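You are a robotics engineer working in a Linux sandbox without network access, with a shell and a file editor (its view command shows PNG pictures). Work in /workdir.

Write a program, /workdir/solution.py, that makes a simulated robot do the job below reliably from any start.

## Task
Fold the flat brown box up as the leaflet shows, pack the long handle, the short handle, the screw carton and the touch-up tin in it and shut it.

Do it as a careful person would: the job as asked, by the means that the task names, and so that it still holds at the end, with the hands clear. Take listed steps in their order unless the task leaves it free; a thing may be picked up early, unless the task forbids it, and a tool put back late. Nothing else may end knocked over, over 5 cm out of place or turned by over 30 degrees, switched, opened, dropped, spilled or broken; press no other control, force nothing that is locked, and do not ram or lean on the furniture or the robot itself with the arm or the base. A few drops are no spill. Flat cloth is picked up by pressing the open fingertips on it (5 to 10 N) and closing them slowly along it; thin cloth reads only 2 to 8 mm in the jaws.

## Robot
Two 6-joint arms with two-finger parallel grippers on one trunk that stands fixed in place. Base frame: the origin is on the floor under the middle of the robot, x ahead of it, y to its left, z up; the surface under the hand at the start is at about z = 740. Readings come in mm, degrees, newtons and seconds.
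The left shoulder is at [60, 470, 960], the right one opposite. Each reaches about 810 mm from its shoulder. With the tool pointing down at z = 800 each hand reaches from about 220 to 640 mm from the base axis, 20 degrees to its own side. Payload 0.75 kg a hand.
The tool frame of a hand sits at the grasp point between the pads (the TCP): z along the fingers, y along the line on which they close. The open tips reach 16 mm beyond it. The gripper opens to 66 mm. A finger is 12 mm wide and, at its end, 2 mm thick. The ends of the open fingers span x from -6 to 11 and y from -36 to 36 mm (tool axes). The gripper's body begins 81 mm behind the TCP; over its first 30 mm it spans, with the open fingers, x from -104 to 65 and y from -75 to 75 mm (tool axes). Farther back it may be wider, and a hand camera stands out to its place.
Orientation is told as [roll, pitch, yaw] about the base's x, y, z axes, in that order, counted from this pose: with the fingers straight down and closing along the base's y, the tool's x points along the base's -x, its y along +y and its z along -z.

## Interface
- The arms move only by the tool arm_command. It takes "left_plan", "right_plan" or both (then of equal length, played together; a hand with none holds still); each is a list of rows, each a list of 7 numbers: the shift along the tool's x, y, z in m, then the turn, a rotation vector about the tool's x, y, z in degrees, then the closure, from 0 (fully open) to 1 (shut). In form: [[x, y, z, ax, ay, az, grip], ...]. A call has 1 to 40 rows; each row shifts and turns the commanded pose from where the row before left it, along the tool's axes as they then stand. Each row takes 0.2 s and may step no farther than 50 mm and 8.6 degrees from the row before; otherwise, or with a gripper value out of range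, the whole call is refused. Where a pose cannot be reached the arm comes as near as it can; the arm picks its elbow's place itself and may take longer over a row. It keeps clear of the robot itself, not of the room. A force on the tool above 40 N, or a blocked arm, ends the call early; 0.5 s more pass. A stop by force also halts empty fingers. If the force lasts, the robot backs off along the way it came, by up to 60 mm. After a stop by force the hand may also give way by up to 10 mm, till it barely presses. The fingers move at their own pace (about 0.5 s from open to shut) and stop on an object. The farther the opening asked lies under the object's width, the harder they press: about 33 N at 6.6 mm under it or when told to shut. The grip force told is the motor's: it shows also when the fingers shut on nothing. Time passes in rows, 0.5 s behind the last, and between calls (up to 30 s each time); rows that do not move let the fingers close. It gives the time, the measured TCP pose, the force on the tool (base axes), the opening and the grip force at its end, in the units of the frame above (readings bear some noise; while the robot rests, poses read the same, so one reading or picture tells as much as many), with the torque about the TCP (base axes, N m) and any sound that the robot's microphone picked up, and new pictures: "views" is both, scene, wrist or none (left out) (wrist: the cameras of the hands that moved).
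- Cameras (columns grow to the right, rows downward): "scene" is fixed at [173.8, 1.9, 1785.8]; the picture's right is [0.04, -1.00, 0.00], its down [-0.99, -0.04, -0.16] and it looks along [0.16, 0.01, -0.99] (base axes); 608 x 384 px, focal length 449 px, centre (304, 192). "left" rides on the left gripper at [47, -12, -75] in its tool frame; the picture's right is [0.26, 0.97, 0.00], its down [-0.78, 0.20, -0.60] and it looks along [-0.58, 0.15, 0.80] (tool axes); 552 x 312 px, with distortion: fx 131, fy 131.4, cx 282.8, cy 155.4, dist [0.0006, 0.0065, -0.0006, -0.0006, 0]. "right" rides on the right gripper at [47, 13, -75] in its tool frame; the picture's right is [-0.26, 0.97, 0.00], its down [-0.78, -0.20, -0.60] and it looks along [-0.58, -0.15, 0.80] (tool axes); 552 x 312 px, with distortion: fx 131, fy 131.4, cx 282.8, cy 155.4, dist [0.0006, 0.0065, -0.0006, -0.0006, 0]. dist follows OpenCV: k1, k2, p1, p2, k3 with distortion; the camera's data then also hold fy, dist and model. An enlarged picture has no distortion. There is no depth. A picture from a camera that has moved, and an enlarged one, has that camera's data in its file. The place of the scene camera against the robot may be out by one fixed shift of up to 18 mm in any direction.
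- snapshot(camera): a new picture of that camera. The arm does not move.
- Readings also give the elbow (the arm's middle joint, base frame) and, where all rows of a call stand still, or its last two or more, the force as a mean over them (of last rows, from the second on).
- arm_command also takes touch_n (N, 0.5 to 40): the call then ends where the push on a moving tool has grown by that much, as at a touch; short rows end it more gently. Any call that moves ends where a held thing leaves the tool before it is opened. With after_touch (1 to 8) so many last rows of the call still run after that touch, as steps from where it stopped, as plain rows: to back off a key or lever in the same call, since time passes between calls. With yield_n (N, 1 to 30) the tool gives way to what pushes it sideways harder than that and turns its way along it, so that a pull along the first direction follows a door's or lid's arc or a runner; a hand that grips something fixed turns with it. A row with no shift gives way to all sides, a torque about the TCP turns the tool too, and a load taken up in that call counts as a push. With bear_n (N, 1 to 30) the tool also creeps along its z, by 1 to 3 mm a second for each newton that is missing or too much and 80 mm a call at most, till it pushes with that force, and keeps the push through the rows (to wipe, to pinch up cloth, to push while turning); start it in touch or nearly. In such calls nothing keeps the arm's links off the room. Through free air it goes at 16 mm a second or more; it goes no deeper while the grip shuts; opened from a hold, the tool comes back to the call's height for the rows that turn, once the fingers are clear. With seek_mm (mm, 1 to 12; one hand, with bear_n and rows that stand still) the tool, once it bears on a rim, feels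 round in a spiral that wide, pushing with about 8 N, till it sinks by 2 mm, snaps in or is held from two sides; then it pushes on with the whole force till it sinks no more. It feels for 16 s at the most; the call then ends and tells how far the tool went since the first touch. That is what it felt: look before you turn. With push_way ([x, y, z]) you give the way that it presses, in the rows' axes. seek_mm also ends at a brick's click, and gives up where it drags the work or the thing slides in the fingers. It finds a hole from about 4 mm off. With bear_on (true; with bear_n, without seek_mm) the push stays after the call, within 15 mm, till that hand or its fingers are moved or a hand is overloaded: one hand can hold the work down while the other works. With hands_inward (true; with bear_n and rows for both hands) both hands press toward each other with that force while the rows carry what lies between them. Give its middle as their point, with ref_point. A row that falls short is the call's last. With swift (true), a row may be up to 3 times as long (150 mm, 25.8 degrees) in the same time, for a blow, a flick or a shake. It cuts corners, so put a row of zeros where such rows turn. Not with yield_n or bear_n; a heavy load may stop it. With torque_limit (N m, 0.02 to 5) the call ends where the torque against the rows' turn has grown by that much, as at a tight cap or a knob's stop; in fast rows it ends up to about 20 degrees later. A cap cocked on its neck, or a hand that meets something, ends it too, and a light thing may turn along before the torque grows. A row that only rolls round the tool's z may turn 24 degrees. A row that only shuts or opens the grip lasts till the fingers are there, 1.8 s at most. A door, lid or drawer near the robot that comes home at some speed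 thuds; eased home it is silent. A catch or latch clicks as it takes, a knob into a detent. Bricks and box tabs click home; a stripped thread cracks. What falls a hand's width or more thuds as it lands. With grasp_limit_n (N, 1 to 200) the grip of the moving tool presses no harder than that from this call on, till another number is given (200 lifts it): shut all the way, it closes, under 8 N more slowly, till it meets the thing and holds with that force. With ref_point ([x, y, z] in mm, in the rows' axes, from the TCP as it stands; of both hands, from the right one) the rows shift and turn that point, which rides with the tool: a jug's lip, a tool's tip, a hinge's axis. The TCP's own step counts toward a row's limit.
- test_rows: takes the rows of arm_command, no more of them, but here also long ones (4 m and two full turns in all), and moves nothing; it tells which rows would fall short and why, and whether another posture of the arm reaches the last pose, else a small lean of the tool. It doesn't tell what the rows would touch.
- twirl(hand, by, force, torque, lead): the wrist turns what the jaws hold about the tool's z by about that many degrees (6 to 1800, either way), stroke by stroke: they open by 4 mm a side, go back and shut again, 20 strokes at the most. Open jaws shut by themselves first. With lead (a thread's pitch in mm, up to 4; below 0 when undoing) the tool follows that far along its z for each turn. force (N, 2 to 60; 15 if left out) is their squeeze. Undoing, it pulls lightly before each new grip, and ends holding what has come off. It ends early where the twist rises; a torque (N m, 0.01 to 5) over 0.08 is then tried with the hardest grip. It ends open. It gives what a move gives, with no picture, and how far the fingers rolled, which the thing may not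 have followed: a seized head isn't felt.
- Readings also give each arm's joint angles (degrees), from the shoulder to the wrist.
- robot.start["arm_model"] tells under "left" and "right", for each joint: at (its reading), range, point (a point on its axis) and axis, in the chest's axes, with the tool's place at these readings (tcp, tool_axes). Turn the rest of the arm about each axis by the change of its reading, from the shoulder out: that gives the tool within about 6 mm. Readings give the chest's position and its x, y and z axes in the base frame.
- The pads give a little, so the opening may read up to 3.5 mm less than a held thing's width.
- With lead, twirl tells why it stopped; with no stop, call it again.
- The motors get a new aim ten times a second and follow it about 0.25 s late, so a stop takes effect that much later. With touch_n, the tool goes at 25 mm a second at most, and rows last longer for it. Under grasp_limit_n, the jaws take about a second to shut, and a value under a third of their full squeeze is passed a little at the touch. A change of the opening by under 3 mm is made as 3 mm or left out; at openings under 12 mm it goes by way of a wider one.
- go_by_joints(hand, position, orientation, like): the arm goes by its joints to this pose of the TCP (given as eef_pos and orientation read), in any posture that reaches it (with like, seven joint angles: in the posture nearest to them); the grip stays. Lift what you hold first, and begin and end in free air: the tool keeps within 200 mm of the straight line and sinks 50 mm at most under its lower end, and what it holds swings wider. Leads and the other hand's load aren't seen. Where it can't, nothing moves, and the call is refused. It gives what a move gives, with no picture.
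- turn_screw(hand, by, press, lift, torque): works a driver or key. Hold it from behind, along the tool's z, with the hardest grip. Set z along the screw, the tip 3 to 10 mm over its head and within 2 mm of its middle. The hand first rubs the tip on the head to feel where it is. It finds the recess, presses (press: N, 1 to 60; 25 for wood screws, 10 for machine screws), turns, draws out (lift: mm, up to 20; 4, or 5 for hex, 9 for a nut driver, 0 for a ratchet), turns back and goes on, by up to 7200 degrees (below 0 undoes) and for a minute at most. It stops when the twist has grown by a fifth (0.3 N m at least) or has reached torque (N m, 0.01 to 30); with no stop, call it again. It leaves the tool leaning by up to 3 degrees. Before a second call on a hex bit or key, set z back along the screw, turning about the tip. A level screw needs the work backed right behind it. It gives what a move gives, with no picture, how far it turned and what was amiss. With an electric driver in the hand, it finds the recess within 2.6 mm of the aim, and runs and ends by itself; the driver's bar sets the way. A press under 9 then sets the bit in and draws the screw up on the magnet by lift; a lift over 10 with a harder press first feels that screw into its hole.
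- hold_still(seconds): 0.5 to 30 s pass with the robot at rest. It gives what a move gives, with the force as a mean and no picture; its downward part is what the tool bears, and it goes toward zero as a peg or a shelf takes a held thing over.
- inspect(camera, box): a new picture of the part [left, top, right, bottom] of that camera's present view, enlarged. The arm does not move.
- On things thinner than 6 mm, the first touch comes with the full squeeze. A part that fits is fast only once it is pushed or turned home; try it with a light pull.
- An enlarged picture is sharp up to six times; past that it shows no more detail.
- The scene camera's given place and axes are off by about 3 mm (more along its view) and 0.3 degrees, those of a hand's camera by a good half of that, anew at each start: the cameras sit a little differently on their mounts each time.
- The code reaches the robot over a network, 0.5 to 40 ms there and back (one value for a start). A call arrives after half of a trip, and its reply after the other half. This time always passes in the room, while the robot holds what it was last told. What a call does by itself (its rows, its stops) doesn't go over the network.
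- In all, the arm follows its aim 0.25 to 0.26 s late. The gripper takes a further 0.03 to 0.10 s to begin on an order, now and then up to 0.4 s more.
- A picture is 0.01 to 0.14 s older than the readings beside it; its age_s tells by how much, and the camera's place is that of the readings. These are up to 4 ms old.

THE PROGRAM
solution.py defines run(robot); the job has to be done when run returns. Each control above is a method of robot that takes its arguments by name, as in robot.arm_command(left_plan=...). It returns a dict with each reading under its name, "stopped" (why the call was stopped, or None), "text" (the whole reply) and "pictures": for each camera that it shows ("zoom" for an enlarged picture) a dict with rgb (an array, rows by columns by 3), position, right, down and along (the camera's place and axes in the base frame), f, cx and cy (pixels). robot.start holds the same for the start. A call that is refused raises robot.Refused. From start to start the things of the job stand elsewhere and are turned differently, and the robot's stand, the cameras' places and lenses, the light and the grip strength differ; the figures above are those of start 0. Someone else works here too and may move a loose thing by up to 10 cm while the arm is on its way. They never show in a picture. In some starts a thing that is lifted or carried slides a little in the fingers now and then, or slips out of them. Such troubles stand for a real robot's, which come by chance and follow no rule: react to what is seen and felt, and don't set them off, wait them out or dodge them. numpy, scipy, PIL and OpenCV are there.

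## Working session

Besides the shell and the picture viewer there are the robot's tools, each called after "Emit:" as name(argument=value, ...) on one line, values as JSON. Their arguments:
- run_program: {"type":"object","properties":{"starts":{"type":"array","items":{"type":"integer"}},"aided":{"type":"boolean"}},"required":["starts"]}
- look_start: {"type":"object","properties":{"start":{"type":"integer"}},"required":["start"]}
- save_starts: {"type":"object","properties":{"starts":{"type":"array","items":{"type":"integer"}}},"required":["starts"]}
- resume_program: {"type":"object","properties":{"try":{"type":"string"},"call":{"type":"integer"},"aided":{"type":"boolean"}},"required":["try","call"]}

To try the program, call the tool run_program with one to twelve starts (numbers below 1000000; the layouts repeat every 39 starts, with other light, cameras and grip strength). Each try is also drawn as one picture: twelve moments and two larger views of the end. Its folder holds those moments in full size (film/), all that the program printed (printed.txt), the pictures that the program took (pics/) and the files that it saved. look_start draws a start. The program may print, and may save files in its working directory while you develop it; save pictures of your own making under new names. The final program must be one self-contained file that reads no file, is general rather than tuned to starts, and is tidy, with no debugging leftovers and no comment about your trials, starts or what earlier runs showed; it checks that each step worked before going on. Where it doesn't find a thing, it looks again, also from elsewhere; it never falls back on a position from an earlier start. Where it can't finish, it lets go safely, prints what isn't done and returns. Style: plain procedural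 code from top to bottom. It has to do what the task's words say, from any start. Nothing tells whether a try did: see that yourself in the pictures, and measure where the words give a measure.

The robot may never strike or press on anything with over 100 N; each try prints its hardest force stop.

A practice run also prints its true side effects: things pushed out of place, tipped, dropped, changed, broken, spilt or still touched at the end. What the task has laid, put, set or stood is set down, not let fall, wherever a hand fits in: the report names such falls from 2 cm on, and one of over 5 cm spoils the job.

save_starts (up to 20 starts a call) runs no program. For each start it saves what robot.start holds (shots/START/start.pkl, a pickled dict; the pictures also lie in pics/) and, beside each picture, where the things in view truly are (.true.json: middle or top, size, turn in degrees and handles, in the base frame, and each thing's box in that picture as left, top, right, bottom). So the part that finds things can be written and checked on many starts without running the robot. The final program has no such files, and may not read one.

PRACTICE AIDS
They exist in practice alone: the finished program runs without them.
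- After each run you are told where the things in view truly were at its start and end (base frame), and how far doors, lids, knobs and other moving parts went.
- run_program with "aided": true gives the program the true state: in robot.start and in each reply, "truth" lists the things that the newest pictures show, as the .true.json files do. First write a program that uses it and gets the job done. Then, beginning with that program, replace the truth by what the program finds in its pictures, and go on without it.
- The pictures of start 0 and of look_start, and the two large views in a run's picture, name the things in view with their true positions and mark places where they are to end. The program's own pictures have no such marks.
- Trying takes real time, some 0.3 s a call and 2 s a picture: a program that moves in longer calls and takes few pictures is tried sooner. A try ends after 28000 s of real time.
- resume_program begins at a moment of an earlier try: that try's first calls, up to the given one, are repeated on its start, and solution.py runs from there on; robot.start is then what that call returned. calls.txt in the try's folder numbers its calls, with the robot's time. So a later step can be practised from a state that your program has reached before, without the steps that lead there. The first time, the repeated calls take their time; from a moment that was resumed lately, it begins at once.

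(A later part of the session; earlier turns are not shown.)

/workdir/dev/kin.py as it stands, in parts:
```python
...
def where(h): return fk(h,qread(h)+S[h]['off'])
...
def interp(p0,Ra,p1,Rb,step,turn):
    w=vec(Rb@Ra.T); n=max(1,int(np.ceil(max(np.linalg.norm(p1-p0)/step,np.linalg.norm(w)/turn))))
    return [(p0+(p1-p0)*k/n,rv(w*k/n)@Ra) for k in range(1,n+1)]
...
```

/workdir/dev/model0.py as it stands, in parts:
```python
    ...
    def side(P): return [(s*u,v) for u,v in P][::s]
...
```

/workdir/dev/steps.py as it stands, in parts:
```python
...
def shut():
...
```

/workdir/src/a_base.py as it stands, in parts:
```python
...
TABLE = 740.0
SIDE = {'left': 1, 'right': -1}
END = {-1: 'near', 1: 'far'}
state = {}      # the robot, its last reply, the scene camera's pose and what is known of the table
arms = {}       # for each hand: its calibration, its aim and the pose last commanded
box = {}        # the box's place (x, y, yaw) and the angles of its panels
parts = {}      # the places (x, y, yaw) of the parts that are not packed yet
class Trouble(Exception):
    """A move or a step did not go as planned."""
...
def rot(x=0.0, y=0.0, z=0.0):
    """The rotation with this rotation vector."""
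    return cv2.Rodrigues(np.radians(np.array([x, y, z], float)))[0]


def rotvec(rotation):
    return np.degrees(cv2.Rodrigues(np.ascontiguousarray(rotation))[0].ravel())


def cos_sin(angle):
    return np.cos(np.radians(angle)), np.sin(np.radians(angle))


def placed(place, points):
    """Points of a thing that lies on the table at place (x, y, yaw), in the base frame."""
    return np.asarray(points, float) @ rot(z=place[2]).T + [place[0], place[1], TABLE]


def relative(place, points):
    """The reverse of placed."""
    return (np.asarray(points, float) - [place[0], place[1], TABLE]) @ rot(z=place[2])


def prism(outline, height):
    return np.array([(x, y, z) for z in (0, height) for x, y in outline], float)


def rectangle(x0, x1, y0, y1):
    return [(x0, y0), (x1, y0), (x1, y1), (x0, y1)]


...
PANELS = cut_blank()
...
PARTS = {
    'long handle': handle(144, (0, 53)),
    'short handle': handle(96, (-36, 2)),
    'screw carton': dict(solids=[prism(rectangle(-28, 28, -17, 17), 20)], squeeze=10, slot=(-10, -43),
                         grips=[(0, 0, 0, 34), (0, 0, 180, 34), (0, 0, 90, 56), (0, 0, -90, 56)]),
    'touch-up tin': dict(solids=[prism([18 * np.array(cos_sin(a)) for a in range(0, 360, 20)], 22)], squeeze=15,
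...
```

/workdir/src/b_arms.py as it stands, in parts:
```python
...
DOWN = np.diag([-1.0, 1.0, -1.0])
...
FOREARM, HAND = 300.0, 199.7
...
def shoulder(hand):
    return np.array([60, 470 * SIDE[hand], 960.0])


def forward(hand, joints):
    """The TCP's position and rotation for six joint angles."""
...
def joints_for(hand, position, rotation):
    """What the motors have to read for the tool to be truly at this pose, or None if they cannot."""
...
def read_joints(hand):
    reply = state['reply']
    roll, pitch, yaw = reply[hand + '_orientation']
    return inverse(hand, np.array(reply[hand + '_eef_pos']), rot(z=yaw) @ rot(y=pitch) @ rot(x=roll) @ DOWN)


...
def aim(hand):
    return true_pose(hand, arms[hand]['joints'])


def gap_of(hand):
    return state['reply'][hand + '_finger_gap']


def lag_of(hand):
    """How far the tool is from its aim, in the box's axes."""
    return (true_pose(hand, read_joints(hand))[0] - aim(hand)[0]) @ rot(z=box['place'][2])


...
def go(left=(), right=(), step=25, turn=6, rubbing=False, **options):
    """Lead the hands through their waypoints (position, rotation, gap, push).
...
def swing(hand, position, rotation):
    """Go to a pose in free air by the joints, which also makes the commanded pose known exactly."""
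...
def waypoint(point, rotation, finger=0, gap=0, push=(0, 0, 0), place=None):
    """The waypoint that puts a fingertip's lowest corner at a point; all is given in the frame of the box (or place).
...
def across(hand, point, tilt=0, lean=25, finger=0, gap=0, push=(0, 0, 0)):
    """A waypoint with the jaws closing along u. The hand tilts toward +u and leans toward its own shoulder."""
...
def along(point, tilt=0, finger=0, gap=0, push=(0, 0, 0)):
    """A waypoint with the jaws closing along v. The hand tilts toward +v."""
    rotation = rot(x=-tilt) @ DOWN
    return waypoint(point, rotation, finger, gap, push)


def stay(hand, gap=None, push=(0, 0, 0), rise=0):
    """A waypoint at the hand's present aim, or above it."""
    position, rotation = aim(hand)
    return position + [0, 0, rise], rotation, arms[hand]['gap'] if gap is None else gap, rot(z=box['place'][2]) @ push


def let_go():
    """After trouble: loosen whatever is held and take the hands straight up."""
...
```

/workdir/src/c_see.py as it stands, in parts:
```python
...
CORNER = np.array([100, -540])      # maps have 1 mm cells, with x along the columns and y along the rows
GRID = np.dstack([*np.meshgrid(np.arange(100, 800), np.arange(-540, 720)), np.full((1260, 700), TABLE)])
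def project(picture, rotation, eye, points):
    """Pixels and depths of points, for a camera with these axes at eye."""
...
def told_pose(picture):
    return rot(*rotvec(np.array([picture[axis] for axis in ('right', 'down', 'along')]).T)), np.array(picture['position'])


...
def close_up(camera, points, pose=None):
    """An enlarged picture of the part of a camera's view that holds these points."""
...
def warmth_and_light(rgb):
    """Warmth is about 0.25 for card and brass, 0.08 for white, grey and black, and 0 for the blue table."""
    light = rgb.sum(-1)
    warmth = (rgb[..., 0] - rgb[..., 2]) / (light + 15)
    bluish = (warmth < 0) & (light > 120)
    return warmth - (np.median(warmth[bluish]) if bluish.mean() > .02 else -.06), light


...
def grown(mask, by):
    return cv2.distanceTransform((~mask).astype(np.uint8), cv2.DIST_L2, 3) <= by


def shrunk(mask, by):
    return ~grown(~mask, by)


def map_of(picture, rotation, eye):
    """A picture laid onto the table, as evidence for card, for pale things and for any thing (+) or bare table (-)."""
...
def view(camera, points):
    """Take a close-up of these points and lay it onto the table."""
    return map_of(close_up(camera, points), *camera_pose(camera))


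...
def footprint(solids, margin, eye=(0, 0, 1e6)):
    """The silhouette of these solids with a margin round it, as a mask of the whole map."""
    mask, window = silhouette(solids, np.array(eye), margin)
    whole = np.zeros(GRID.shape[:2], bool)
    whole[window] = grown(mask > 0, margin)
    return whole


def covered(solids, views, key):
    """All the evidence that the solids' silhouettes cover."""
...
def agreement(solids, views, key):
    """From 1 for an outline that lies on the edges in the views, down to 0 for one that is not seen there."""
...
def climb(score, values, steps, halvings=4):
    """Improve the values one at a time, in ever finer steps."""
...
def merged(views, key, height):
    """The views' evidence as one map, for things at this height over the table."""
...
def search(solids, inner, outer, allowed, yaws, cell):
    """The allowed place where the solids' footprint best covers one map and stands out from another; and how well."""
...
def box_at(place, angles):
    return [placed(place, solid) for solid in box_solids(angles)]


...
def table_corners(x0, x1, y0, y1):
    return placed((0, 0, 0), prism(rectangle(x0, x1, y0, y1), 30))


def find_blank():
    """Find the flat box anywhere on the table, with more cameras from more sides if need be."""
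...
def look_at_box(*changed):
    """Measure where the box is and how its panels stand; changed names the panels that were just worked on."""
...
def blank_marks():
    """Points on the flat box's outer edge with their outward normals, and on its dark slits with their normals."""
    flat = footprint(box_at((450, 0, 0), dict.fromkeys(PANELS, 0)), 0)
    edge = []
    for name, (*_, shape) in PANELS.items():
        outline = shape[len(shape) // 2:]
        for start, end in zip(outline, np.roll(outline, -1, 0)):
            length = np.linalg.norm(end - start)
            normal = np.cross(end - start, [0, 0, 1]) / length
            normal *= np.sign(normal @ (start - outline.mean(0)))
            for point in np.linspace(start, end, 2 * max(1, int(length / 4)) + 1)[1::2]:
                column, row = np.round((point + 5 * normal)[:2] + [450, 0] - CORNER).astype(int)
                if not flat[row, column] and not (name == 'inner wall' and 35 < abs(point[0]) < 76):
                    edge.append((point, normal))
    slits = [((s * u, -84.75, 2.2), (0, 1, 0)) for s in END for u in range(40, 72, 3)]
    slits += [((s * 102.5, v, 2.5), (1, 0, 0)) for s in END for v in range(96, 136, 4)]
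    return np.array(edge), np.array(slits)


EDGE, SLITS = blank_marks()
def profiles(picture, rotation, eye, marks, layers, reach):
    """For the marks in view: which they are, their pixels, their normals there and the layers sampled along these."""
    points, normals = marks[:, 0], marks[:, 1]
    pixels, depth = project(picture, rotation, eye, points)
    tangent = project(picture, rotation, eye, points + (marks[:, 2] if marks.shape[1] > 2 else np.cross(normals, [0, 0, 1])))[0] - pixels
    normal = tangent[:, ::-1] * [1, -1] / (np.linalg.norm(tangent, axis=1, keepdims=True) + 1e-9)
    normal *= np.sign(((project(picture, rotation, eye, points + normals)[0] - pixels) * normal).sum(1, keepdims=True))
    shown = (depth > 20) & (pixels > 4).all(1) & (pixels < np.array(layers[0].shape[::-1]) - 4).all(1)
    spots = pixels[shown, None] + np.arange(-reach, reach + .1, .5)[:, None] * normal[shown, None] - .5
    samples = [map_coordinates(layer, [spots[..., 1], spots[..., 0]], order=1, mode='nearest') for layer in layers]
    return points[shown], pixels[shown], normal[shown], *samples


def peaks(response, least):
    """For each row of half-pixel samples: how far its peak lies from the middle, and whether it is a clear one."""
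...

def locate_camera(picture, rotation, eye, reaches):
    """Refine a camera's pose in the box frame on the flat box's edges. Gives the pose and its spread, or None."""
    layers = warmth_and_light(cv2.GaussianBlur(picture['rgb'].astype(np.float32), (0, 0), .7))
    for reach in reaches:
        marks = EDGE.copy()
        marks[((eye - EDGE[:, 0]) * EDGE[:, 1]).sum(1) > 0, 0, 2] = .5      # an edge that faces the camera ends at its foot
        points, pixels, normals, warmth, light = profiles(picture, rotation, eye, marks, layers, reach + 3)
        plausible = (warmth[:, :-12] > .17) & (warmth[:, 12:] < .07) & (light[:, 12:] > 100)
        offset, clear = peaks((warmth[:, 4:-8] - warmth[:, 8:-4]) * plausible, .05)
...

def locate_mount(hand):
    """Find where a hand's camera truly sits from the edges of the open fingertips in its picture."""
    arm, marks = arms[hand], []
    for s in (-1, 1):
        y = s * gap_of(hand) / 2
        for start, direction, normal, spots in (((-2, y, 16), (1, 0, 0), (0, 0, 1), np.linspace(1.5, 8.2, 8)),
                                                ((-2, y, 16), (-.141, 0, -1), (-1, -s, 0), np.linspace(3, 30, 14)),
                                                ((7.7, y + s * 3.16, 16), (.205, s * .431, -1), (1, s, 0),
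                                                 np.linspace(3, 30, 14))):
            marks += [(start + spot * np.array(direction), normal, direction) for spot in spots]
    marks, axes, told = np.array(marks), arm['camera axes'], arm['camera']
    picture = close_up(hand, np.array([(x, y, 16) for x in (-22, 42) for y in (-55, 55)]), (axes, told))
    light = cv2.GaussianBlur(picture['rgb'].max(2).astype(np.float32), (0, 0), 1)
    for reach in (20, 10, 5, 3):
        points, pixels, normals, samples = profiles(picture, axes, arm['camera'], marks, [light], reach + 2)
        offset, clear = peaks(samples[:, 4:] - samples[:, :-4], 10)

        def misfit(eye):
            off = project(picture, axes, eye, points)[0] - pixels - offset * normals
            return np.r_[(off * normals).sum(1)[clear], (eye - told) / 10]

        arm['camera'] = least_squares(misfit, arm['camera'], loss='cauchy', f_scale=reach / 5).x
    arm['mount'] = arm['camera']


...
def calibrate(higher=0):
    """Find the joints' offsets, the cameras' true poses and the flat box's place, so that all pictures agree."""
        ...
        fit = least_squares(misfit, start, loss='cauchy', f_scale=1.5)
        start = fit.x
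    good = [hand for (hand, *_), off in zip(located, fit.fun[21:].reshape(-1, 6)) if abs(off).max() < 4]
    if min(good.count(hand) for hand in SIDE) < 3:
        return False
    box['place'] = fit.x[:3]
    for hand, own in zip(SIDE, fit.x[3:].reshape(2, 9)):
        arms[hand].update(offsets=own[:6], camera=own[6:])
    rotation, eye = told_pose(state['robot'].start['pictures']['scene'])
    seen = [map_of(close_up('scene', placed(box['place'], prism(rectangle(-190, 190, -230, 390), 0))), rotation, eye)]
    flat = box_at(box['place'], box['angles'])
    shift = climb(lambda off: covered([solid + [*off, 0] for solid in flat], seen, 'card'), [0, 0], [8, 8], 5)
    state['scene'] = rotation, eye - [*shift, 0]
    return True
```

```bash
cd /workdir/src; python3 - <<'E'
s=open('c_see.py').read()
a=s.index('def locate_camera'); b=s.index('def locate_mount')
s=s[:a]+'''def locate_camera(picture, rotation, eye, reaches, loose=5):
    """Refine a camera's pose in the box frame on the flat box's edges. Gives the pose and its spread, or None."""
    layers = warmth_and_light(cv2.GaussianBlur(picture['rgb'].astype(np.float32), (0, 0), .7))
    change = np.zeros(6)
    for reach in reaches:
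        pose = rot(*change[3:]) @ rotation, eye + change[:3]
        marks = EDGE.copy()
        marks[((pose[1] - EDGE[:, 0]) * EDGE[:, 1]).sum(1) > 0, 0, 2] = .5     # an edge that faces the camera shows its foot
        points, pixels, normals, warmth, light = profiles(picture, *pose, marks, layers, reach + 3)
        plausible = (warmth[:, :-12] > .17) & (warmth[:, 12:] < .07) & (light[:, 12:] > 100)
        offset, clear = peaks((warmth[:, 4:-8] - warmth[:, 8:-4]) * plausible, .05)
        found = [(points[clear], (pixels + offset * normals)[clear], normals[clear])]
        if reach <= 6:
            points, pixels, normals, warmth, light = profiles(picture, *pose, SLITS, layers, 8)
            beside = np.minimum(light[:, :1], light[:, -1:])
            dark = np.maximum(.85 * beside - light, 0)
            clear = (warmth[:, 0] > .17) & (warmth[:, -1] > .17) & (dark > .15 * beside).any(1)
            offset = dark @ np.arange(-8, 8.1, .5)[:, None] / (dark.sum(1, keepdims=True) + 1e-6)
            found.append((points[clear], (pixels + offset * normals)[clear], normals[clear]))
        points, targets, normals = (np.vstack(column) for column in zip(*found))
        if len(points) < 15:
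            return None

        def misfit(values):
            pixels = project(picture, rot(*values[3:]) @ rotation, eye + values[:3], points)[0]
            soft = max(.4, reach / 8)
            return np.r_[soft * np.arcsinh(((pixels - targets) * normals).sum(1) / soft), values[:3] / 30, values[3:] / loose]

        fit = least_squares(misfit, change, max_nfev=20)
        change = fit.x
    if (abs(fit.fun) < .7).sum() < 70:
        return None
    return rot(*change[3:]) @ rotation, eye + change[:3], np.sqrt(np.diag(np.linalg.inv(fit.jac.T @ fit.jac)))


'''+s[b:]
a=s.index("    rotation, eye = told_pose(state['robot'].start['pictures']['scene'])")
s=s[:a]+'''    calibrate_scene()
    return True


def calibrate_scene():
    """Correct the scene camera's pose, so that it sees the flat box where the hands' cameras do."""
    place = box['place']
    rotation, eye = told_pose(state['robot'].start['pictures']['scene'])
    picture = close_up('scene', placed(place, prism(rectangle(-185, 185, -230, 390), 0)))
    seen = [map_of(picture, rotation, eye)]
    flat = box_at(place, box['angles'])
    eye = eye - [*climb(lambda shift: covered([solid + [*shift, 0] for solid in flat], seen, 'card'), [0, 0], [8, 8]), 0]
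    pose = locate_camera(picture, rot(z=-place[2]) @ rotation, relative(place, eye), (10, 6, 4, 3), loose=.2)
    state['scene'] = (rot(z=place[2]) @ pose[0], placed(place, pose[1])) if pose else (rotation, eye)


'''
s=s.replace("""    points, normals = marks[:, 0], marks[:, 1]
""","""    points, normals, tangents = marks.transpose(1, 0, 2)
""").replace("points + (marks[:, 2] if marks.shape[1] > 2 else np.cross(normals, [0, 0, 1])))[0] - pixels","points + tangents)[0] - pixels")
s=s.replace("edge.append((point, normal))","edge.append((point, normal, (end - start) / length))").replace("2.2), (0, 1, 0))","2.2), (0, 1, 0), (1, 0, 0))").replace("2.5), (1, 0, 0))","2.5), (1, 0, 0), (0, 1, 0))")
s=s.replace('''"""Points on the flat box's outer edge with their outward normals, and on its dark slits with their normals."""''','''"""Marks (point, normal, tangent) on the flat box's outer edge and on its dark slits."""''')
open('c_see.py','w').write(s)
E
cat > d_parts.py <<'E'
# ---------------------------------------------------------------- finding and moving the parts

def part_at(name, place):
    return [placed(place, solid) for solid in PARTS[name]['solids']]


def blot_out(views, solids, margin):
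    """Let the views say nothing where these solids are."""
    for seen in views:
        hidden = footprint(solids, margin, seen['eye'])
        for key in ('card', 'thing', 'pale'):
            seen[key] = np.where(hidden, np.minimum(seen[key], 0), seen[key])


def fit_part(name, views, allowed):
    """A part's place in the views, or None if it is not clearly there."""
    key = 'pale' if name == 'screw carton' else 'card'
    yaws = [0] if name == 'touch-up tin' else range(-180, 180, 6)
    place, score = search(PARTS[name]['solids'], merged(views, key, 11), merged(views, 'thing', 11), allowed, yaws, 2)
    place = climb(lambda values: covered(part_at(name, values), views, 'thing'), place, [3, 3, 4], 3)
    sure = agreement(part_at(name, place), views, 'thing')
    return place if score > .5 and sure > .6 else None


def survey():
    """Find the parts that are not packed, the bare table and the leaflet's foot, from more places if need be."""
    area, views = table_corners(180, 720, -500, 120), []
    for x, y, lean in ((400, -430, 5), (420, -270, 15), (330, -200, 25), (480, -380, 20)):
        go(right=[waypoint([x, y, 250], rot(x=lean) @ rot(z=90) @ DOWN, gap=66, place=(0, 0, 0))] * 2, turn=8)
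        if not views:
            views.append(view('scene', table_corners(180, 760, -500, 400)))
        views.append(view('right', area))
        if len(views) < 3:
            continue
        rest, found = [dict(seen) for seen in views], {}
        blot_out(rest, box_at(box['place'], box['angles']), 3)
        allowed = (GRID[..., 0] < 720) & ~footprint(box_at(box['place'], box['angles']), 8)
        for name in parts:
            found[name] = fit_part(name, rest, allowed)
            if found[name] is not None:
                blot_out(rest, part_at(name, found[name]), 4)
        if all(place is not None for place in found.values()):
            break
    parts.update(found)
    blue = shrunk(np.any([seen['blue'] for seen in views], axis=0), 4)
    state['bare'] = shrunk(grown(blue, 40), 36)
    white = np.any([seen['white'] for seen in views], axis=0)
    state['leaflet'] = grown(shrunk(grown(white, 12), 40), 28) & (GRID[..., 0] > 440)


def parking_places(name, taken):
    """Free places for a part beside the box, the handiest first."""
    others = [solid for other, place in parts.items() if other != name and place is not None
              for solid in part_at(other, place)]
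    free = state['bare'] & ~taken & ~state['leaflet']
    if others:
        free &= ~footprint(others, 4)
    room = cv2.distanceTransform(free.astype(np.uint8), cv2.DIST_L2, 3)
    low, high = np.vstack(PARTS[name]['solids']).min(0), np.vstack(PARTS[name]['solids']).max(0)
    spots = np.array([(x, y, 0) for x in np.linspace(low[0], high[0], 9) for y in (low[1], 0, high[1])])
    options = []
    for x in range(280, 600, 12):
        for y in range(-440, -190, 12):
            for yaw in range(-180, 180, 45):
                columns, rows = (placed((x, y, yaw), spots)[:, :2] - CORNER).astype(int).T
                clearance = room[rows, columns].min()
                if clearance > 8 and np.linalg.norm([x - 60, y + 470]) < 560:
                    options.append((8 * max(0, 28 - clearance) + np.hypot(x - 400, y + 300) / 4, (x, y, yaw)))
    return [place for _, place in sorted(options)[:60]]


def grasp_point(grasp, place, height, gap):
    """The waypoint for a grasp of a part at place, with the lower fingertip this high when the jaws are open."""
    x, y, rotation, opening = grasp
    spot = np.array([x, y, height + abs(rotation[2, 1]) * opening / 2])
    spot[:2] += ((np.interp(rotation[2, 0], [-.05, .05], [8, -2]) - 3) * rotation[:, 0] + 6 * rotation[:, 2])[:2]
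    return waypoint(spot, rotation, 0, gap, place=place)


def robot_allows(goal):
    """Whether the right hand can come down to this pose without meeting the robot."""
    position, rotation = forward('right', joints_for('right', *goal[:2]))
    start, axes = arms['right']['command']
    rows = [[*(position + [0, 0, 80] - start) @ axes / 1000, *rotvec(axes.T @ rotation), 0],
            [*np.array([-.004, 0, -.086]) @ rotation, 0, 0, 0, 0]]
    return 'body' not in state['robot'].test_rows(right_plan=[[float(x) for x in row] for row in rows])['text']


def within_reach(goal):
    for rise in (0, 90):
        joints = joints_for('right', goal[0] + [0, 0, rise], goal[1])
        if joints is None or joints[2] < 19 or abs(joints[5]) > 160 or abs(joints[3]) > 80 or not 20 < joints[4] < 120:
            return False
    return np.linalg.norm(goal[0] - HAND * goal[1][:, 2] - shoulder('right')) < 590


def choose_grasp(name, goals, most_lean):
    """The most upright grasp that reaches the part and one of the goals, with room for the fingers."""
    place = parts[name]
    others = [solid for other, at in parts.items() if other != name and at is not None for solid in part_at(other, at)]
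    room = cv2.distanceTransform((~footprint(others + [table_corners(0, 1, 0, 1)], 0)).astype(np.uint8), cv2.DIST_L2, 3)
    options = []
    for x, y, turn, width in PARTS[name]['grips']:
        for opening in (min(66, width + 22), min(66, width + 12)):
            fingers = [(x, y, 0) + rot(z=turn) @ [dx, s * (opening / 2 + 5), 0] for s in (-1, 1) for dx in (-6, 6)]
            columns, rows = (placed(place, fingers)[:, :2] - CORNER).astype(int).T
            cost = abs(x) + (width + 22 - opening) + 6 * max(0, 10 - room[rows, columns].min())
            for lean in range(-most_lean, most_lean + 1, 5):
                for tilt in (0, -5, 5, -10, 10) if most_lean > 15 else (0,):
                    rotation = rot(z=turn) @ rot(y=lean) @ rot(x=tilt) @ DOWN
                    options.append((cost + abs(lean) + 2.5 * abs(tilt), width, (x, y, rotation, opening)))
    for _, width, grasp in sorted(options, key=lambda option: option[0]):
        pick = grasp_point(grasp, place, 3, width)
        if within_reach(pick):
            goal = next((goal for goal in goals if within_reach(grasp_point(grasp, goal, 3, width))), None)
            if goal is not None and robot_allows(pick) and robot_allows(grasp_point(grasp, goal, 3, width)):
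                return grasp, width, goal
    return None


def look_at_part(name):
    """Measure a part's place anew with the right hand's camera; None if it is no longer about there."""
    place = parts[name]
    views = [view('right', placed(place, prism(rectangle(-95, 95, -60, 60), 20)))]
    blot_out(views, box_at(box['place'], box['angles']), 2)
    for other, at in parts.items():
        if other != name and at is not None:
            blot_out(views, part_at(other, at), 2)
    parts[name] = fit_part(name, views, np.linalg.norm(GRID[..., :2] - place[:2], axis=2) < 25)
    if parts[name] is not None and 'handle' not in name:
        period = 180 if name == 'screw carton' else 1e-6
        parts[name][2] = place[2] + (parts[name][2] - place[2] + period / 2) % period - period / 2


def move_part(name, grasp, width, goal, into_box):
    """Pick a part up and set it down at the goal."""
    opening = grasp[3]
    hover = grasp_point(grasp, parts[name], 80, 66)
    go(right=[stay('right', rise=max(0, hover[0][2] - aim('right')[0][2])), hover, hover], turn=8)
    look_at_part(name)
    place = parts[name]
    if place is None:
        raise Trouble(f'the {name} is not where it was')
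    go(right=[grasp_point(grasp, place, height, opening) for height in (35, 22, 10, 3, 2)], step=12)
    go(right=[grasp_point(grasp, place, 3.5, 0)] * 7, grasp_limit_n=PARTS[name]['squeeze'])
    parts[name] = None
    if not -5 < gap_of('right') - width < 4:
        raise Trouble(f'the jaws did not close on the {name}')
    way = [grasp_point(grasp, place, height, 0) for height in (12, 25, 45)]
    if into_box:
        front = placed(box['place'], [relative(box['place'], [*goal[:2], 0])[0], -175, 0])
        way += [grasp_point(grasp, (*front[:2], goal[2]), height, 0) for height in (45, 90)]
    go(right=way + [grasp_point(grasp, goal, 90 if into_box else 45, 0)], step=20)
    floor = 3 * into_box
    go(right=[grasp_point(grasp, goal, floor + height, 0) for height in (40, 22, 14, 8, 4, 3.5)], step=12)
    held = -5 < gap_of('right') - width < 4
    loose = min(66, width + 9)
    go(right=[grasp_point(grasp, goal, floor + height, loose) for height in (3.5, 3.5, 3.5, 90)], step=15)
    if not held:
        raise Trouble(f'the {name} was lost on the way')
    parts[name] = np.array(goal, float)
    if into_box:
        del parts[name]


def shift_part(name, taken, into_box=False):
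    """Move a part into its slot if that is wanted and within reach, else to a place that is not taken."""
    try:
        if parts[name] is None:
            raise Trouble(f'the {name} was not found')
        plan = None
        if into_box:
            x, y, _ = placed(box['place'], [*PARTS[name]['slot'], 0])
            slots = [(x, y, box['place'][2] + turn) for turn in (0, 180)]
            plan = choose_grasp(name, slots, 15)
        into_box = plan is not None
        plan = plan or choose_grasp(name, parking_places(name, taken), 40)
        if plan is None:
            raise Trouble(f'there is no way to move the {name}')
        move_part(name, *plan, into_box)
    except Trouble as trouble:
        print(f'Moving the {name}: {trouble}')
        let_go()
        look_at_box()
        survey()


def swept(places):
    """The part of the table that the flat box and the fingers round it cover, at and between these places."""
    outlines = [placed(place, prism(rectangle(-half, half, -front, 350), 0))
                for place in places for half, front in ((115, 192), (150, 150))]
    return footprint([np.vstack(outlines)], 22)


def clear_the_way(taken):
    """Move the parts that lie on the taken part of the table out of it."""
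    for _ in range(9):
        in_the_way = [name for name, place in parts.items()
                      if place is None or (footprint(part_at(name, place), 0) & taken).any()]
        if not in_the_way:
            return
        shift_part(min(in_the_way, key=lambda name: 1e3 if parts[name] is None else parts[name][1]), taken)
    raise Trouble('the parts could not be moved out of the way')


def pack(name):
    for _ in range(6):
        shift_part(name, footprint(box_at(box['place'], box['angles']), 45), into_box=True)
        if name not in parts:
            return
    raise Trouble(f'the {name} could not be packed')


E
cat > e_fold.py <<'E'
# ---------------------------------------------------------------- placing the box

def work_place(y, nearest, farthest):
    """Where the box should lie at this y: as far out as the leaflet allows, and turned only if that makes room."""
    foot = GRID[state['leaflet']][::7]
    options = []
    for yaw in range(-9, 10):
        u, v, _ = relative((0, y, yaw), foot).T
        half = np.interp(v, [-200, -150, 150, 160, 300, 360], [105, 158, 158, 146, 146, 90])
        x = min(farthest, (u - half)[(v > -200) & (v < 360)].min(initial=1e3) / cos_sin(yaw)[0])
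        options.append((min(x, nearest) - 1.5 * abs(yaw), (max(x, nearest - 18), y, yaw)))
    return np.array(max(options)[1], float)


def off_place(place):
    """Whether the box lies too far from this place to be worked on."""
    return (abs(box['place'] - place) > [7, 18, 2.5]).any()


def fingertip(hand, place, spot, push):
    """A waypoint for the shut fingertips at a spot on the box, leaning toward the shoulder as far as needed."""
    point = placed(place, spot)
    bearing = np.degrees(np.arctan2(*(point - shoulder(hand))[1::-1]))
    lean = np.degrees(np.arcsin(np.clip((np.linalg.norm((point - shoulder(hand))[:2]) - 560) / 216, .15, .75)))
    rotation = rot(z=bearing) @ rot(y=-lean) @ DOWN
    return waypoint(point - [0, 0, TABLE], rotation, 0, 0, push, place=(0, 0, 0))


def slide_blank(goal):
    """Press the flat box down with a fingertip of each hand and slide it to the goal."""
    start, spots = box['place'], {}
    for hand, v in (('left', 240), ('right', -115)):
        u = min(range(-80, 81, 10), key=lambda u: abs(placed(start, [u, v, 0])[0] - 370) + abs(u) / 4)
        spots[hand] = np.array([u, v, 3.0])

    def both(place, rise=0, press=0, drag=0):
        ways = {}
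        for hand, spot in spots.items():
            travel = placed(goal, spot) - placed(start, spot)
            push = drag * travel / max(np.linalg.norm(travel), 10) - [0, 0, press]
            ways[hand] = fingertip(hand, place, spot + [0, 0, rise], push)
        return ways

    def follow(points, **options):
        go([point['left'] for point in points], [point['right'] for point in points], **options)

    follow([both(start, 80), both(start, 30), both(start, 8)], step=20, turn=8)
    follow([both(start), both(start, 0, 8)], step=3)
    follow([both(start + (goal - start) * share, 0, 8, 3) for share in np.linspace(0, 1, 6)] + [both(goal, 0, 8, 3)] * 3, step=8)
    follow([both(goal, 0, 4), both(goal), both(goal, 15), both(goal, 70)], step=15)
    box['place'] = goal


def front_wall_grip(gap, rise=0, push=(0, 0, 0)):
    return along([0, -88, 22 + rise], gap=gap, push=push)


def carry_tray(goal):
    """Take the folded tray by its front wall and slide it to the goal."""
    go(right=[front_wall_grip(44, 60), front_wall_grip(44)] + [front_wall_grip(0)] * 3, step=15)
    box['place'] = goal
    go(right=[front_wall_grip(0)] * 2 + [front_wall_grip(44)] * 2 + [front_wall_grip(44, 60)], step=12)


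# ---------------------------------------------------------------- sides and wings

def crease_near_side():
    """The right hand holds the near side down while a left fingertip lifts the opposite edge of the flat box."""
    def hold(rise, push=(0, 0, 0)):
        return across('right', [-110, 30, 3 + rise], 0, 28, push=push)

    def edge(angle, away=0, rise=0, push=(0, 0, 0)):
        (c, s), length = cos_sin(angle), 250.2 + away
        return across('left', [length * c + 1.5 * s - 101.5, 30, 1.5 + length * s - 1.5 * c + rise], 5 - .45 * angle, 28,
                      1, 66, push)

    def lift(angle, force):
        c, s = cos_sin(angle)
        return edge(angle, push=force * np.array([-c - .29 * s, 0, .29 * c - s]))

    firm = hold(0, (5, 0, -16))
    go([edge(0, 5, 70), edge(0, 5, 8)], [hold(70), hold(8)], step=15)
    go([edge(0, 5), edge(0, 5, push=(0, 0, -3)), edge(0, push=(-7, 0, -2))], [hold(0), hold(0, (0, 0, -16)), firm], step=3)
    go([lift(angle, 7) for angle in [*np.linspace(0, 51, 15)[1:], *[51] * 10]], [firm], step=10)
    shares = np.linspace(1, 0, 7)[1:]
    go([lift(25 + 25 * share, 1 + 6 * share) for share in shares] + [edge(25, 15)] * 2 + [edge(10, 15, 30), edge(10, 15, 70)],
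       [hold(0, (5 * share, 0, -8 - 8 * share)) for share in shares] + [hold(0, (0, 0, -6)), hold(10), hold(50)], step=15)
    box['angles']['near side'] = 21


def tip_up(grip, hold):
    """Tip the box up by a wall and lower it again, while the other hand holds a panel down.

    grip(angle, gap, rise) and hold(rise, press) give the waypoints of the two hands.
    """
    angles = np.linspace(0, 56, 12)
    return [([grip(0, 44, 70), grip(0, 44, 35), grip(0, 44)], [hold(70), hold(8), hold(0)]),
            ([grip(0, 44), grip(0), grip(0)], [hold(0, 1)]),
            ([grip(angle) for angle in [*angles[1:], *[56] * 8]], [hold(4 * cos_sin(angle)[1], 1) for angle in angles[1:]]),
            ([grip(angle) for angle in angles[-2::-1]] + [grip(0), grip(0, 40), grip(0, 40, 70)],
             [hold(np.interp(angle, [0, 25], [14, 3]), np.interp(angle, [20, 40], [0, 1])) for angle in angles[-2::-1]]
             + [hold(20), hold(60), hold(70)])]


def crease_sideways(s, kind):
    """The left hand holds a side or a wing down while the right tips the box up by the opposite side wall."""
    hinge, v, grip_v = {'side': (101.5, 30, 30), 'wing': (97, 225, 20)}[kind]

    def hold(rise, press=0):
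        return across('left', [s * (hinge + 9), v, 3 + rise], 4 * s, 20 if kind == 'wing' else 28, push=(0, 0, -9 * press))

    def grip(angle, gap=0, rise=0):
        c, k = cos_sin(angle)
        return across('right', [s * (103 - 204.5 * c + 20 * k), grip_v, 204.5 * k + 20 * c + rise], .7 * s * angle, gap=gap)

    for gripping, holding in tip_up(grip, hold):
        go(holding, gripping, step=12)
    box['angles'][f'{END[s]} {kind}'] = 21


def fold_over(s, kind):
    """Fold a creased side or wing as far inward as it goes, while the other hand anchors the box."""
    hinge, length, v = {'side': (101.5, 47.2, 30), 'wing': (97, 39.3, 200)}[kind]
    pusher, holder = ('right', 'left') if s < 0 else ('left', 'right')

    def pad(angle, away=0, rise=0, force=0):
        (c, k), below = cos_sin(angle), np.interp(angle, [45, 90], [8, 12])
        radius, drop = (length, below) if angle < 90 else (length - below, 0)
        point = [s * (hinge + radius * c + 1.5 * k + away), v, max(radius * k + 1.5 - 1.5 * c - drop, 5) + rise]
        c, k = cos_sin(max(angle - 90, 0))
        return across(pusher, point, -s * np.interp(angle, [90, 150], [2, -20]), 28, s, 66, (-s * force * c, 0, -force * k))

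    def anchor(against=0, rise=0, press=16):
        if s < 0:
            return across(holder, [hinge + 8.5, v, 3 + rise], 0, 28, push=(-.6 * against, 0, -press))
        return across(holder, [-hinge, v, 16 + rise], 2, 28, gap=0 if press else 44, push=(.8 * against, 0, -press / 2))

    go(**{pusher: [pad(16, 9, 70), pad(16, 9, 8)], holder: [anchor(0, 70, 0), anchor(0, 8, 0)]}, step=15)
    go(**{pusher: [pad(16, 9), pad(16, 9), pad(16, 2)], holder: [anchor(0, 0, 0), anchor()]}, step=3)
    force = 8
    for start, end in ((16, 40), (40, 65), (65, 100), (100, 140), (140, 178)):
        angles = np.linspace(start, end, 6)
        go(**{pusher: [pad(angle, force=force) for angle in angles],
              holder: [anchor(force * cos_sin(max(angle - 90, 0))[0]) for angle in angles]}, step=4)
        c, k = cos_sin(max(end - 90, 0))
        force = np.clip(force + .6 * lag_of(pusher) @ [s * c, 0, k], 3, 14)
    go(**{pusher: [pad(180, force=10)] * 12, holder: [anchor()]})
    go(**{pusher: [pad(angle) for angle in np.linspace(165, 85, 6)]}, step=8)
    go(**{pusher: [pad(85, 20), pad(85, 20, 60)], holder: [anchor(0, 0, 0), anchor(0, 70, 0)]}, step=10)
    box['angles'][f'{END[s]} {kind}'] = 84 if kind == 'side' else 96


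def raise_panel(s, kind):
    """Crease a side or a wing if it is still flat, else fold it over."""
    if box['angles'][f'{END[s]} {kind}'] > 11:
        fold_over(s, kind)
    elif s < 0 and kind == 'side':
        crease_near_side()
    else:
        crease_sideways(s, kind)


def floor_hold(hand, u, v, rise, press=0):
    return along([u, v, 3 + rise], 30 * SIDE[hand], push=(0, 0, -press))


def square_side(s):
    """Pinch a side wall that leans, to stand it upright."""
    def pinch(gap, rise=0):
        return across('left', [s * 102, 35, 16 + rise], -3, 24, gap=gap)

    holding = [floor_hold('right', -35 * s, -5, *step) for step in ((70,), (8,), (3,), (0,), (0, 16))]
    go([pinch(56, 70), pinch(56, 50)], holding, step=12)
    go([pinch(56)] + [pinch(0)] * 3 + [pinch(44), pinch(44, 55)], step=12)
    go(right=holding[3::-1], step=15)
    box['angles'][f'{END[s]} side'] = 88


# ---------------------------------------------------------------- ears and front wall

def fold_ear(s, which):
    """Sweep an ear inward with one open finger, low down, while the other hand holds the floor."""
    e, pusher, holder = (-1, 'right', 'left') if which == 'front' else (1, 'left', 'right')

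    def pad(angle, rise=0, force=0, away=0):
        (c, k), radius = cos_sin(angle), np.interp(angle, [80, 120], [38, 42])
        behind = np.interp(angle, [0, 90, 130, 170], [2, 7, 8, 10])
        point = [s * (102 - radius * k + behind * c + away), e * (93 + radius * c + behind * k),
                 np.interp(angle, [80, 120], [8, 28]) + rise]
        return across(pusher, point, 5 * s, 24, s, 66, (-s * c * force, -e * k * force, 0))

    holding = [floor_hold(holder, -35 * s, -5 * e, *step) for step in ((70,), (8,), (3,), (0,), (0, 16))]
    go(**{pusher: [pad(0, rise, away=32) for rise in (70, 45, 0)], holder: holding[:3]}, step=15)
    go(**{holder: holding[3:]}, step=3)
    angles = [*np.linspace(0, 90, 9)[1:], *np.linspace(90, 162, 9)]
    go(**{pusher: [pad(0)] + [pad(angle, force=2.5) for angle in angles]}, step=6)
    go(**{pusher: [pad(163, force=2)] * 8 + [pad(150), pad(130), pad(110), pad(100, 45)]}, step=8)
    go(**{holder: holding[3::-1]}, step=15)
    box['angles'][f'{END[s]} {which} ear'] = 88


def crease_front():
    """The right hand holds the front wall down while the left tips the box up by its near side."""
    def hold(rise, press=0):
        return floor_hold('right', 0, -101, rise, 14 * press)

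    def grip(angle, gap=0, rise=0):
        c, k = cos_sin(angle)
        return across('left', [-104, 130 * c - 18 * k - 88, 130 * k + 18 * c + rise], -3, 38 - angle / 2, gap=gap)

    for gripping, holding in tip_up(grip, hold):
        go(gripping, holding, step=12)
    box['angles']['front wall'] = 22


def roll_front():
    """Push the front wall up, roll the inner wall over the ears and pinch it home; then press its tabs into their slots."""
    def hold(rise, press=0, against=0):
        return across('left', [-15, 45, 3 + rise], -8, push=(0, -against, -press))

    def inner_pad(v, z, tilt, gap, push=(0, 0, 0)):
        return along([45, v, z], -tilt, 1, gap, push)

    def raising(angle, away=0, rise=0, force=0):
        c, s = cos_sin(angle)
        return inner_pad(-93.5 - 100.3 * c - 1.5 * s - away, 100.3 * s - 8.5 - 1.5 * c + rise,
                         np.interp(angle, [20, 90], [22, 12]), np.interp(angle, [55, 90], [0, 44]), (0, force, 0))

    def rolling(slope):
        """The pad on the inner wall, when that points this far below the level."""
        radius = np.interp(slope, [-90, -50, -15, 30, 70], [32, 22, 22, 36, 42])
        force = np.interp(slope, [-90, -50, -15, 30], [6, 9, 9, 7])
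        (c, s), (top_c, top_s) = cos_sin(slope), cos_sin(np.interp(slope, [-90, 5], [5, 80]))
        v = -91.5 + 6.3 * top_s + radius * c + np.interp(slope, [-90, 0, 90], [-3.5, 0, 1.5])
        gap = np.interp(slope, [-90, -30], [44, 34]) if slope < 0 else max(34 * (slope < 30), v + 93)
        return inner_pad(v, 49.5 + 6.3 * top_c - radius * s + 1.5 * c, np.interp(slope, [-90, 0], [12, 0]), gap,
                         (0, -force * min(s, 0), -force * c))

    def ridge(rise, press=0):
        return across('left', [-62, -83, 53 + rise], -10, 22, push=(0, 0, -press))

    go([hold(70), hold(8), hold(3)], [raising(20, 10, rise) for rise in (60, 10, 0)], step=15)
    go([hold(0), hold(0, 16)], [raising(20, 8), raising(20, 3)], step=3)
    go([hold(0, 16, 2)], [raising(angle, force=4) for angle in np.linspace(20, 90, 11)], step=6)
    for start, end in ((-90, -40), (-40, -15), (-15, 15), (15, 55), (55, 90)):
        go([hold(0, 18, 6 * (end < 0))], [rolling(slope) for slope in np.linspace(start, end, 6)], step=5, rubbing=True)
    pinch = stay('right', 0)
    go([hold(0, 18)], [pinch] * 5, rubbing=True)
    if gap_of('right') > 11:
        go([hold(0, 22)], [(*pinch[:3], np.array([0, 0, 10.0]))] * 5, rubbing=True)
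    go([hold(0, 10), hold(0), hold(70), ridge(20), ridge(5)], [pinch], step=15, rubbing=True)
    state['clicks'] = 0
    go([ridge(0), ridge(0, 10), ridge(0, 10)], [pinch], step=3, rubbing=True, grasp_limit_n=12)
    for press in (16, 22, 28):
        if not state['clicks']:
            go([ridge(0, press)] * 4, [(*pinch[:3], np.array([0, 0, -8.0]))], rubbing=True)
    go([ridge(0), ridge(30), ridge(70)], [pinch], rubbing=True)
    go(right=[stay('right', 50), stay('right', 50), stay('right', 50, rise=70)], grasp_limit_n=200)
    box['angles'].update({'front wall': 90, 'wall top': 80, 'inner wall': 100})


def seat_front():
    """Press the front wall's ridge down, so that the tabs sit deep in their slots."""
    def ridge(rise, press=0):
        return across('right', [0, -89, 52 + rise], 0, 4, push=(0, 0, -press))

    go(right=[ridge(50), ridge(6)], turn=8)
    go(right=[ridge(0, press) for press in (0, 12, 18, 24) for _ in range(5)], step=3)
    go(right=[ridge(0), ridge(60)], step=15)


# ---------------------------------------------------------------- flap and lid

def fold_flap():
    """The right hand tips the box so that the flap comes off the table; the left takes it and bends it up."""
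    def wall(tip, gap=0, rise=0):
        c, k = cos_sin(tip)
        return along([0, 5 * c - 20 * k - 93, 5 * k + 20 * c + rise], -tip, gap=gap)

    def flap(tip, angle, gap=0, away=0, push=(0, 0, 0)):
        (c, k), (flap_c, flap_k) = cos_sin(.92 * tip), cos_sin(angle)
        return along([0, 404.7 * c - 93 + (11 + away) * flap_c, 404.7 * k + 1.5 + (11 + away) * flap_k], 90 - angle,
                     gap=gap, push=push)

    go([along([0, 330, 184], 30, gap=66)], [wall(0, 44, 70), wall(0, 44), wall(0), wall(0)], step=15)
    go([along([0, 400, 184], 45, gap=66), flap(16, 30, 66, 60)], [wall(8), wall(16)], step=20)
    go([flap(16, 30, 66)] * 2 + [flap(16, 30)] * 3, step=10)
    tips = np.linspace(16, 0, 7)[1:]
    go([flap(tip, 75 - tip * 45 / 16) for tip in tips], [wall(tip) for tip in tips], step=10)
    go([flap(0, angle, push=(0, 0, -3)) for angle in (90, 110, 130, 130, 130, 130, 130)])
    go([flap(0, 105), flap(0, 80), flap(0, 78, 30), flap(0, 78, 30), flap(0, 78, 30, 60)],
       [wall(0), wall(0), wall(0), wall(0, 44), wall(0, 44, 70)], step=12)
    box['angles']['flap'] = 67


def on_lid(back, lid, distance, height):
    """The point (u = 0) at this distance from the lid's hinge and height over its inner face's plane."""
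    (back_c, back_s), (c, s) = cos_sin(back), cos_sin(back + lid)
    return np.array([0, 91.5 + 48 * back_c + distance * c - height * s, 1.5 + 48 * back_s + distance * s + height * c])


def raise_lid():
    """Lift the lid by a wing, get a finger behind it and push it over until it hangs above the tray."""
    def wing(angle, gap=0, away=0):
        return across('left', on_lid(.75 * angle, .25 * angle, 95, 18 + away) + [-95, 0, 0], 5, 25 - .7 * angle, gap=gap)

    def behind(angle, height=-1.5, distance=148):
        back = np.interp(angle, [0, 110], [0, 84])
        return along(on_lid(back, angle - back, distance, height), np.interp(angle, [20, 90, 180], [76, 42, 30]))

    def over(angle):
        back = min(90, .8 * angle)
        return along(on_lid(back, angle - back, np.interp(angle, [95, 140], [148, 85]), -1.5),
                     np.interp(angle, [95, 150], [42, 50]))

    go([wing(0, 40, 70), wing(0, 40), wing(0, 40)], [front_wall_grip(44, 60), front_wall_grip(44), front_wall_grip(0)], step=15)
    go([wing(0)] * 6, [front_wall_grip(0, push=(0, 0, -6))], grasp_limit_n=15)
    go([wing(angle) for angle in [*np.linspace(0, 78, 14)[1:], *[78] * 5]], step=12)
    go([wing(65), wing(50), wing(38), wing(36, 30), wing(36, 30), wing(36, 30, 60)], step=12, grasp_limit_n=200)
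    go([along([0, 340, 220], 30), behind(22, -12, 230), behind(22, -12)], step=20)
    go([behind(angle) for angle in np.linspace(25, 95, 11)], step=10)
    go(right=[front_wall_grip(40), front_wall_grip(40), front_wall_grip(40, 40), along([0, -130, 70], -25, gap=40),
              along([0, -104, 12], -35), along([0, -97, 12], -35)], step=15)
    go([over(angle) for angle in np.linspace(98, 150, 9)], step=8)


def tuck_flap():
    """With one right finger on the lid and the other pushing the flap in, shut the lid; the left backs the box."""
    def jaws(ajar, inward, gap, tilt, against=0, press=0, rise=0):
        return along(on_lid(90, 90 - ajar, 172.2 - inward, -1.5) + [0, 0, rise], tilt, 1, gap, (0, against, -press))

    def backing(away, z=38, against=0):
        return along([0, 94 + away, z], 25, push=(0, -against, 0))

    go(right=[along([0, -125, 20], -30), along([0, -125, 150], -10, gap=66), jaws(32, 28, 66, -4, rise=22),
              jaws(32, 28, 66, -4, rise=3), jaws(23, 28, 66, -4)], step=12)
    go([along([0, 45, 125], 45), backing(14, 90), backing(14), backing(2), backing(0)], step=12)
    go(right=[jaws(18, 28, 66, -4)], step=5)
    force = 7
    go([backing(0, against=force)], [jaws(18, 46, 44, -4, force)] * 2, step=3, rubbing=True)
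    force = np.clip(force - lag_of('right')[1], 2, 14)
    go([backing(0, against=force)], [jaws(18, 46, 44, -4, force)] * 3 + [jaws(8, 46, 44, -14, force, 2)] * 4,
       step=3, rubbing=True)
    go([backing(0, against=1)], [jaws(7, 46, 66, -6, 0, 3)] * 2, step=3, rubbing=True)
    go([backing(0, against=3)], [jaws(0, 46, 66, 0, 0, press) for press in (3, 10, 16) for _ in range(3)], step=5, rubbing=True)
    go([backing(6)], [jaws(0, 46, 66, 0), jaws(0, 46, 66, 0, rise=15)], step=5, rubbing=True)
    go([backing(15, 90), backing(60, 160)], [jaws(0, 46, 66, 0, rise=70)], rubbing=True)


def shut_lid():
    raise_lid()
    tuck_flap()
    box['angles'].update({'back wall': 90, 'lid': 90, 'flap': 88, 'near wing': 90, 'far wing': 90})


E
cat > f_run.py <<'E'
# ---------------------------------------------------------------- the job

def attempt(action, arguments, changed):
    """Do something to the box, come clear of it whatever happens, and look at the result."""
    try:
        action(*arguments)
    except Trouble as trouble:
        print(f'{action.__name__}: {trouble}')
        let_go()
    look_at_box(*changed)


def fold(panel, least, action, *arguments, tries=3):
    """Repeat an action until the panel is seen to stand at this angle or more."""
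    for _ in range(tries):
        if box['angles'][panel] < least:
            attempt(action, arguments, [panel])
    if box['angles'][panel] < least:
        raise Trouble(f'the {panel} stays at {box["angles"][panel]:.0f} degrees')


def bring_box(place, action):
    """Repeat an action until the box is seen to lie at this place."""
    for _ in range(4):
        if off_place(place):
            attempt(action, [place], [])


def begin(robot):
    state.clear()
    state.update(robot=robot, reply=robot.start, scene=told_pose(robot.start['pictures']['scene']), adrift=False, clicks=0)
    box.update(place=np.zeros(3), angles=dict.fromkeys(PANELS, 0.0))
    parts.update(dict.fromkeys(PARTS))
    for hand, s in SIDE.items():
        position, rotation = forward(hand, read_joints(hand))
        axes, eye = told_pose(robot.start['pictures'][hand])
        arms[hand] = {'offsets': np.zeros(6), 'gap': 66, 'camera axes': rotation.T @ axes, 'camera': (eye - position) @ rotation}
    for hand, s in SIDE.items():
        swing(hand, np.array([300, s * 450, 1000.0]), rot(z=-s * 90) @ DOWN)


def get_ready():
    find_blank()
    if not (calibrate(40) or calibrate(0)):
        raise Trouble('the cameras could not be calibrated on the flat box')
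    survey()
    state['first place'], state['second place'] = work_place(30, 388, 405), work_place(-50, 380, 396)
    clear_the_way(swept([box['place'], state['first place']]) | swept([state['second place'] + [0, 80, 0]]))
    look_at_box()
    bring_box(state['first place'], slide_blank)
    calibrate()
    look_at_box()


def fold_sides():
    for s, end in END.items():
        fold(f'{end} side', 65, raise_panel, s, 'side', tries=5)


def fold_ears():
    for which in ('front', 'back'):
        for s, end in END.items():
            fold(f'{end} {which} ear', 60, fold_ear, s, which)
    for s, end in END.items():
        attempt(square_side, [s], [f'{end} side'])


def fold_front():
    fold('front wall', 12, crease_front)
    fold('front wall', 80, roll_front, tries=1)


def fold_wings():
    bring_box(state['second place'], carry_tray)
    for s, end in END.items():
        fold(f'{end} wing', 80, raise_panel, s, 'wing', tries=5)


def fold_lid_flap():
    fold('flap', 45, fold_flap)
    attempt(seat_front, [], [])


def pack_parts():
    survey()
    for name in PARTS:
        pack(name)
    go(right=[stay('right', 66)], grasp_limit_n=200)
    look_at_box()


def shut_box():
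    fold('lid', 80, shut_lid, tries=1)


JOB = (('getting the flat box into place', get_ready), ('folding the sides up', fold_sides),
       ('folding the ears in', fold_ears), ('rolling the front wall over', fold_front),
       ('folding the wings up', fold_wings), ('folding the flap up', fold_lid_flap),
       ('packing the parts', pack_parts), ('shutting the lid', shut_box))


def run(robot):
    begin(robot)
    for number, (_, stage) in enumerate(JOB):
        try:
            stage()
        except (Trouble, robot.Refused) as trouble:
            let_go()
            print(f'Stopped: {trouble}. Not done: ' + ', '.join(task for task, _ in JOB[number:]) + '.')
            return
    print('The box is folded, packed and shut.')
E
cat > /workdir/dev/build.sh <<'E'
cd /workdir; cat src/a_base.py src/b_arms.py src/c_see.py src/d_parts.py src/e_fold.py src/f_run.py > dev/main.py; python3 -m py_compile dev/main.py
E
sh /workdir/dev/build.sh; cd /workdir; wc dev/main.py
```

```text
 1450  9430 71144 dev/main.py
```

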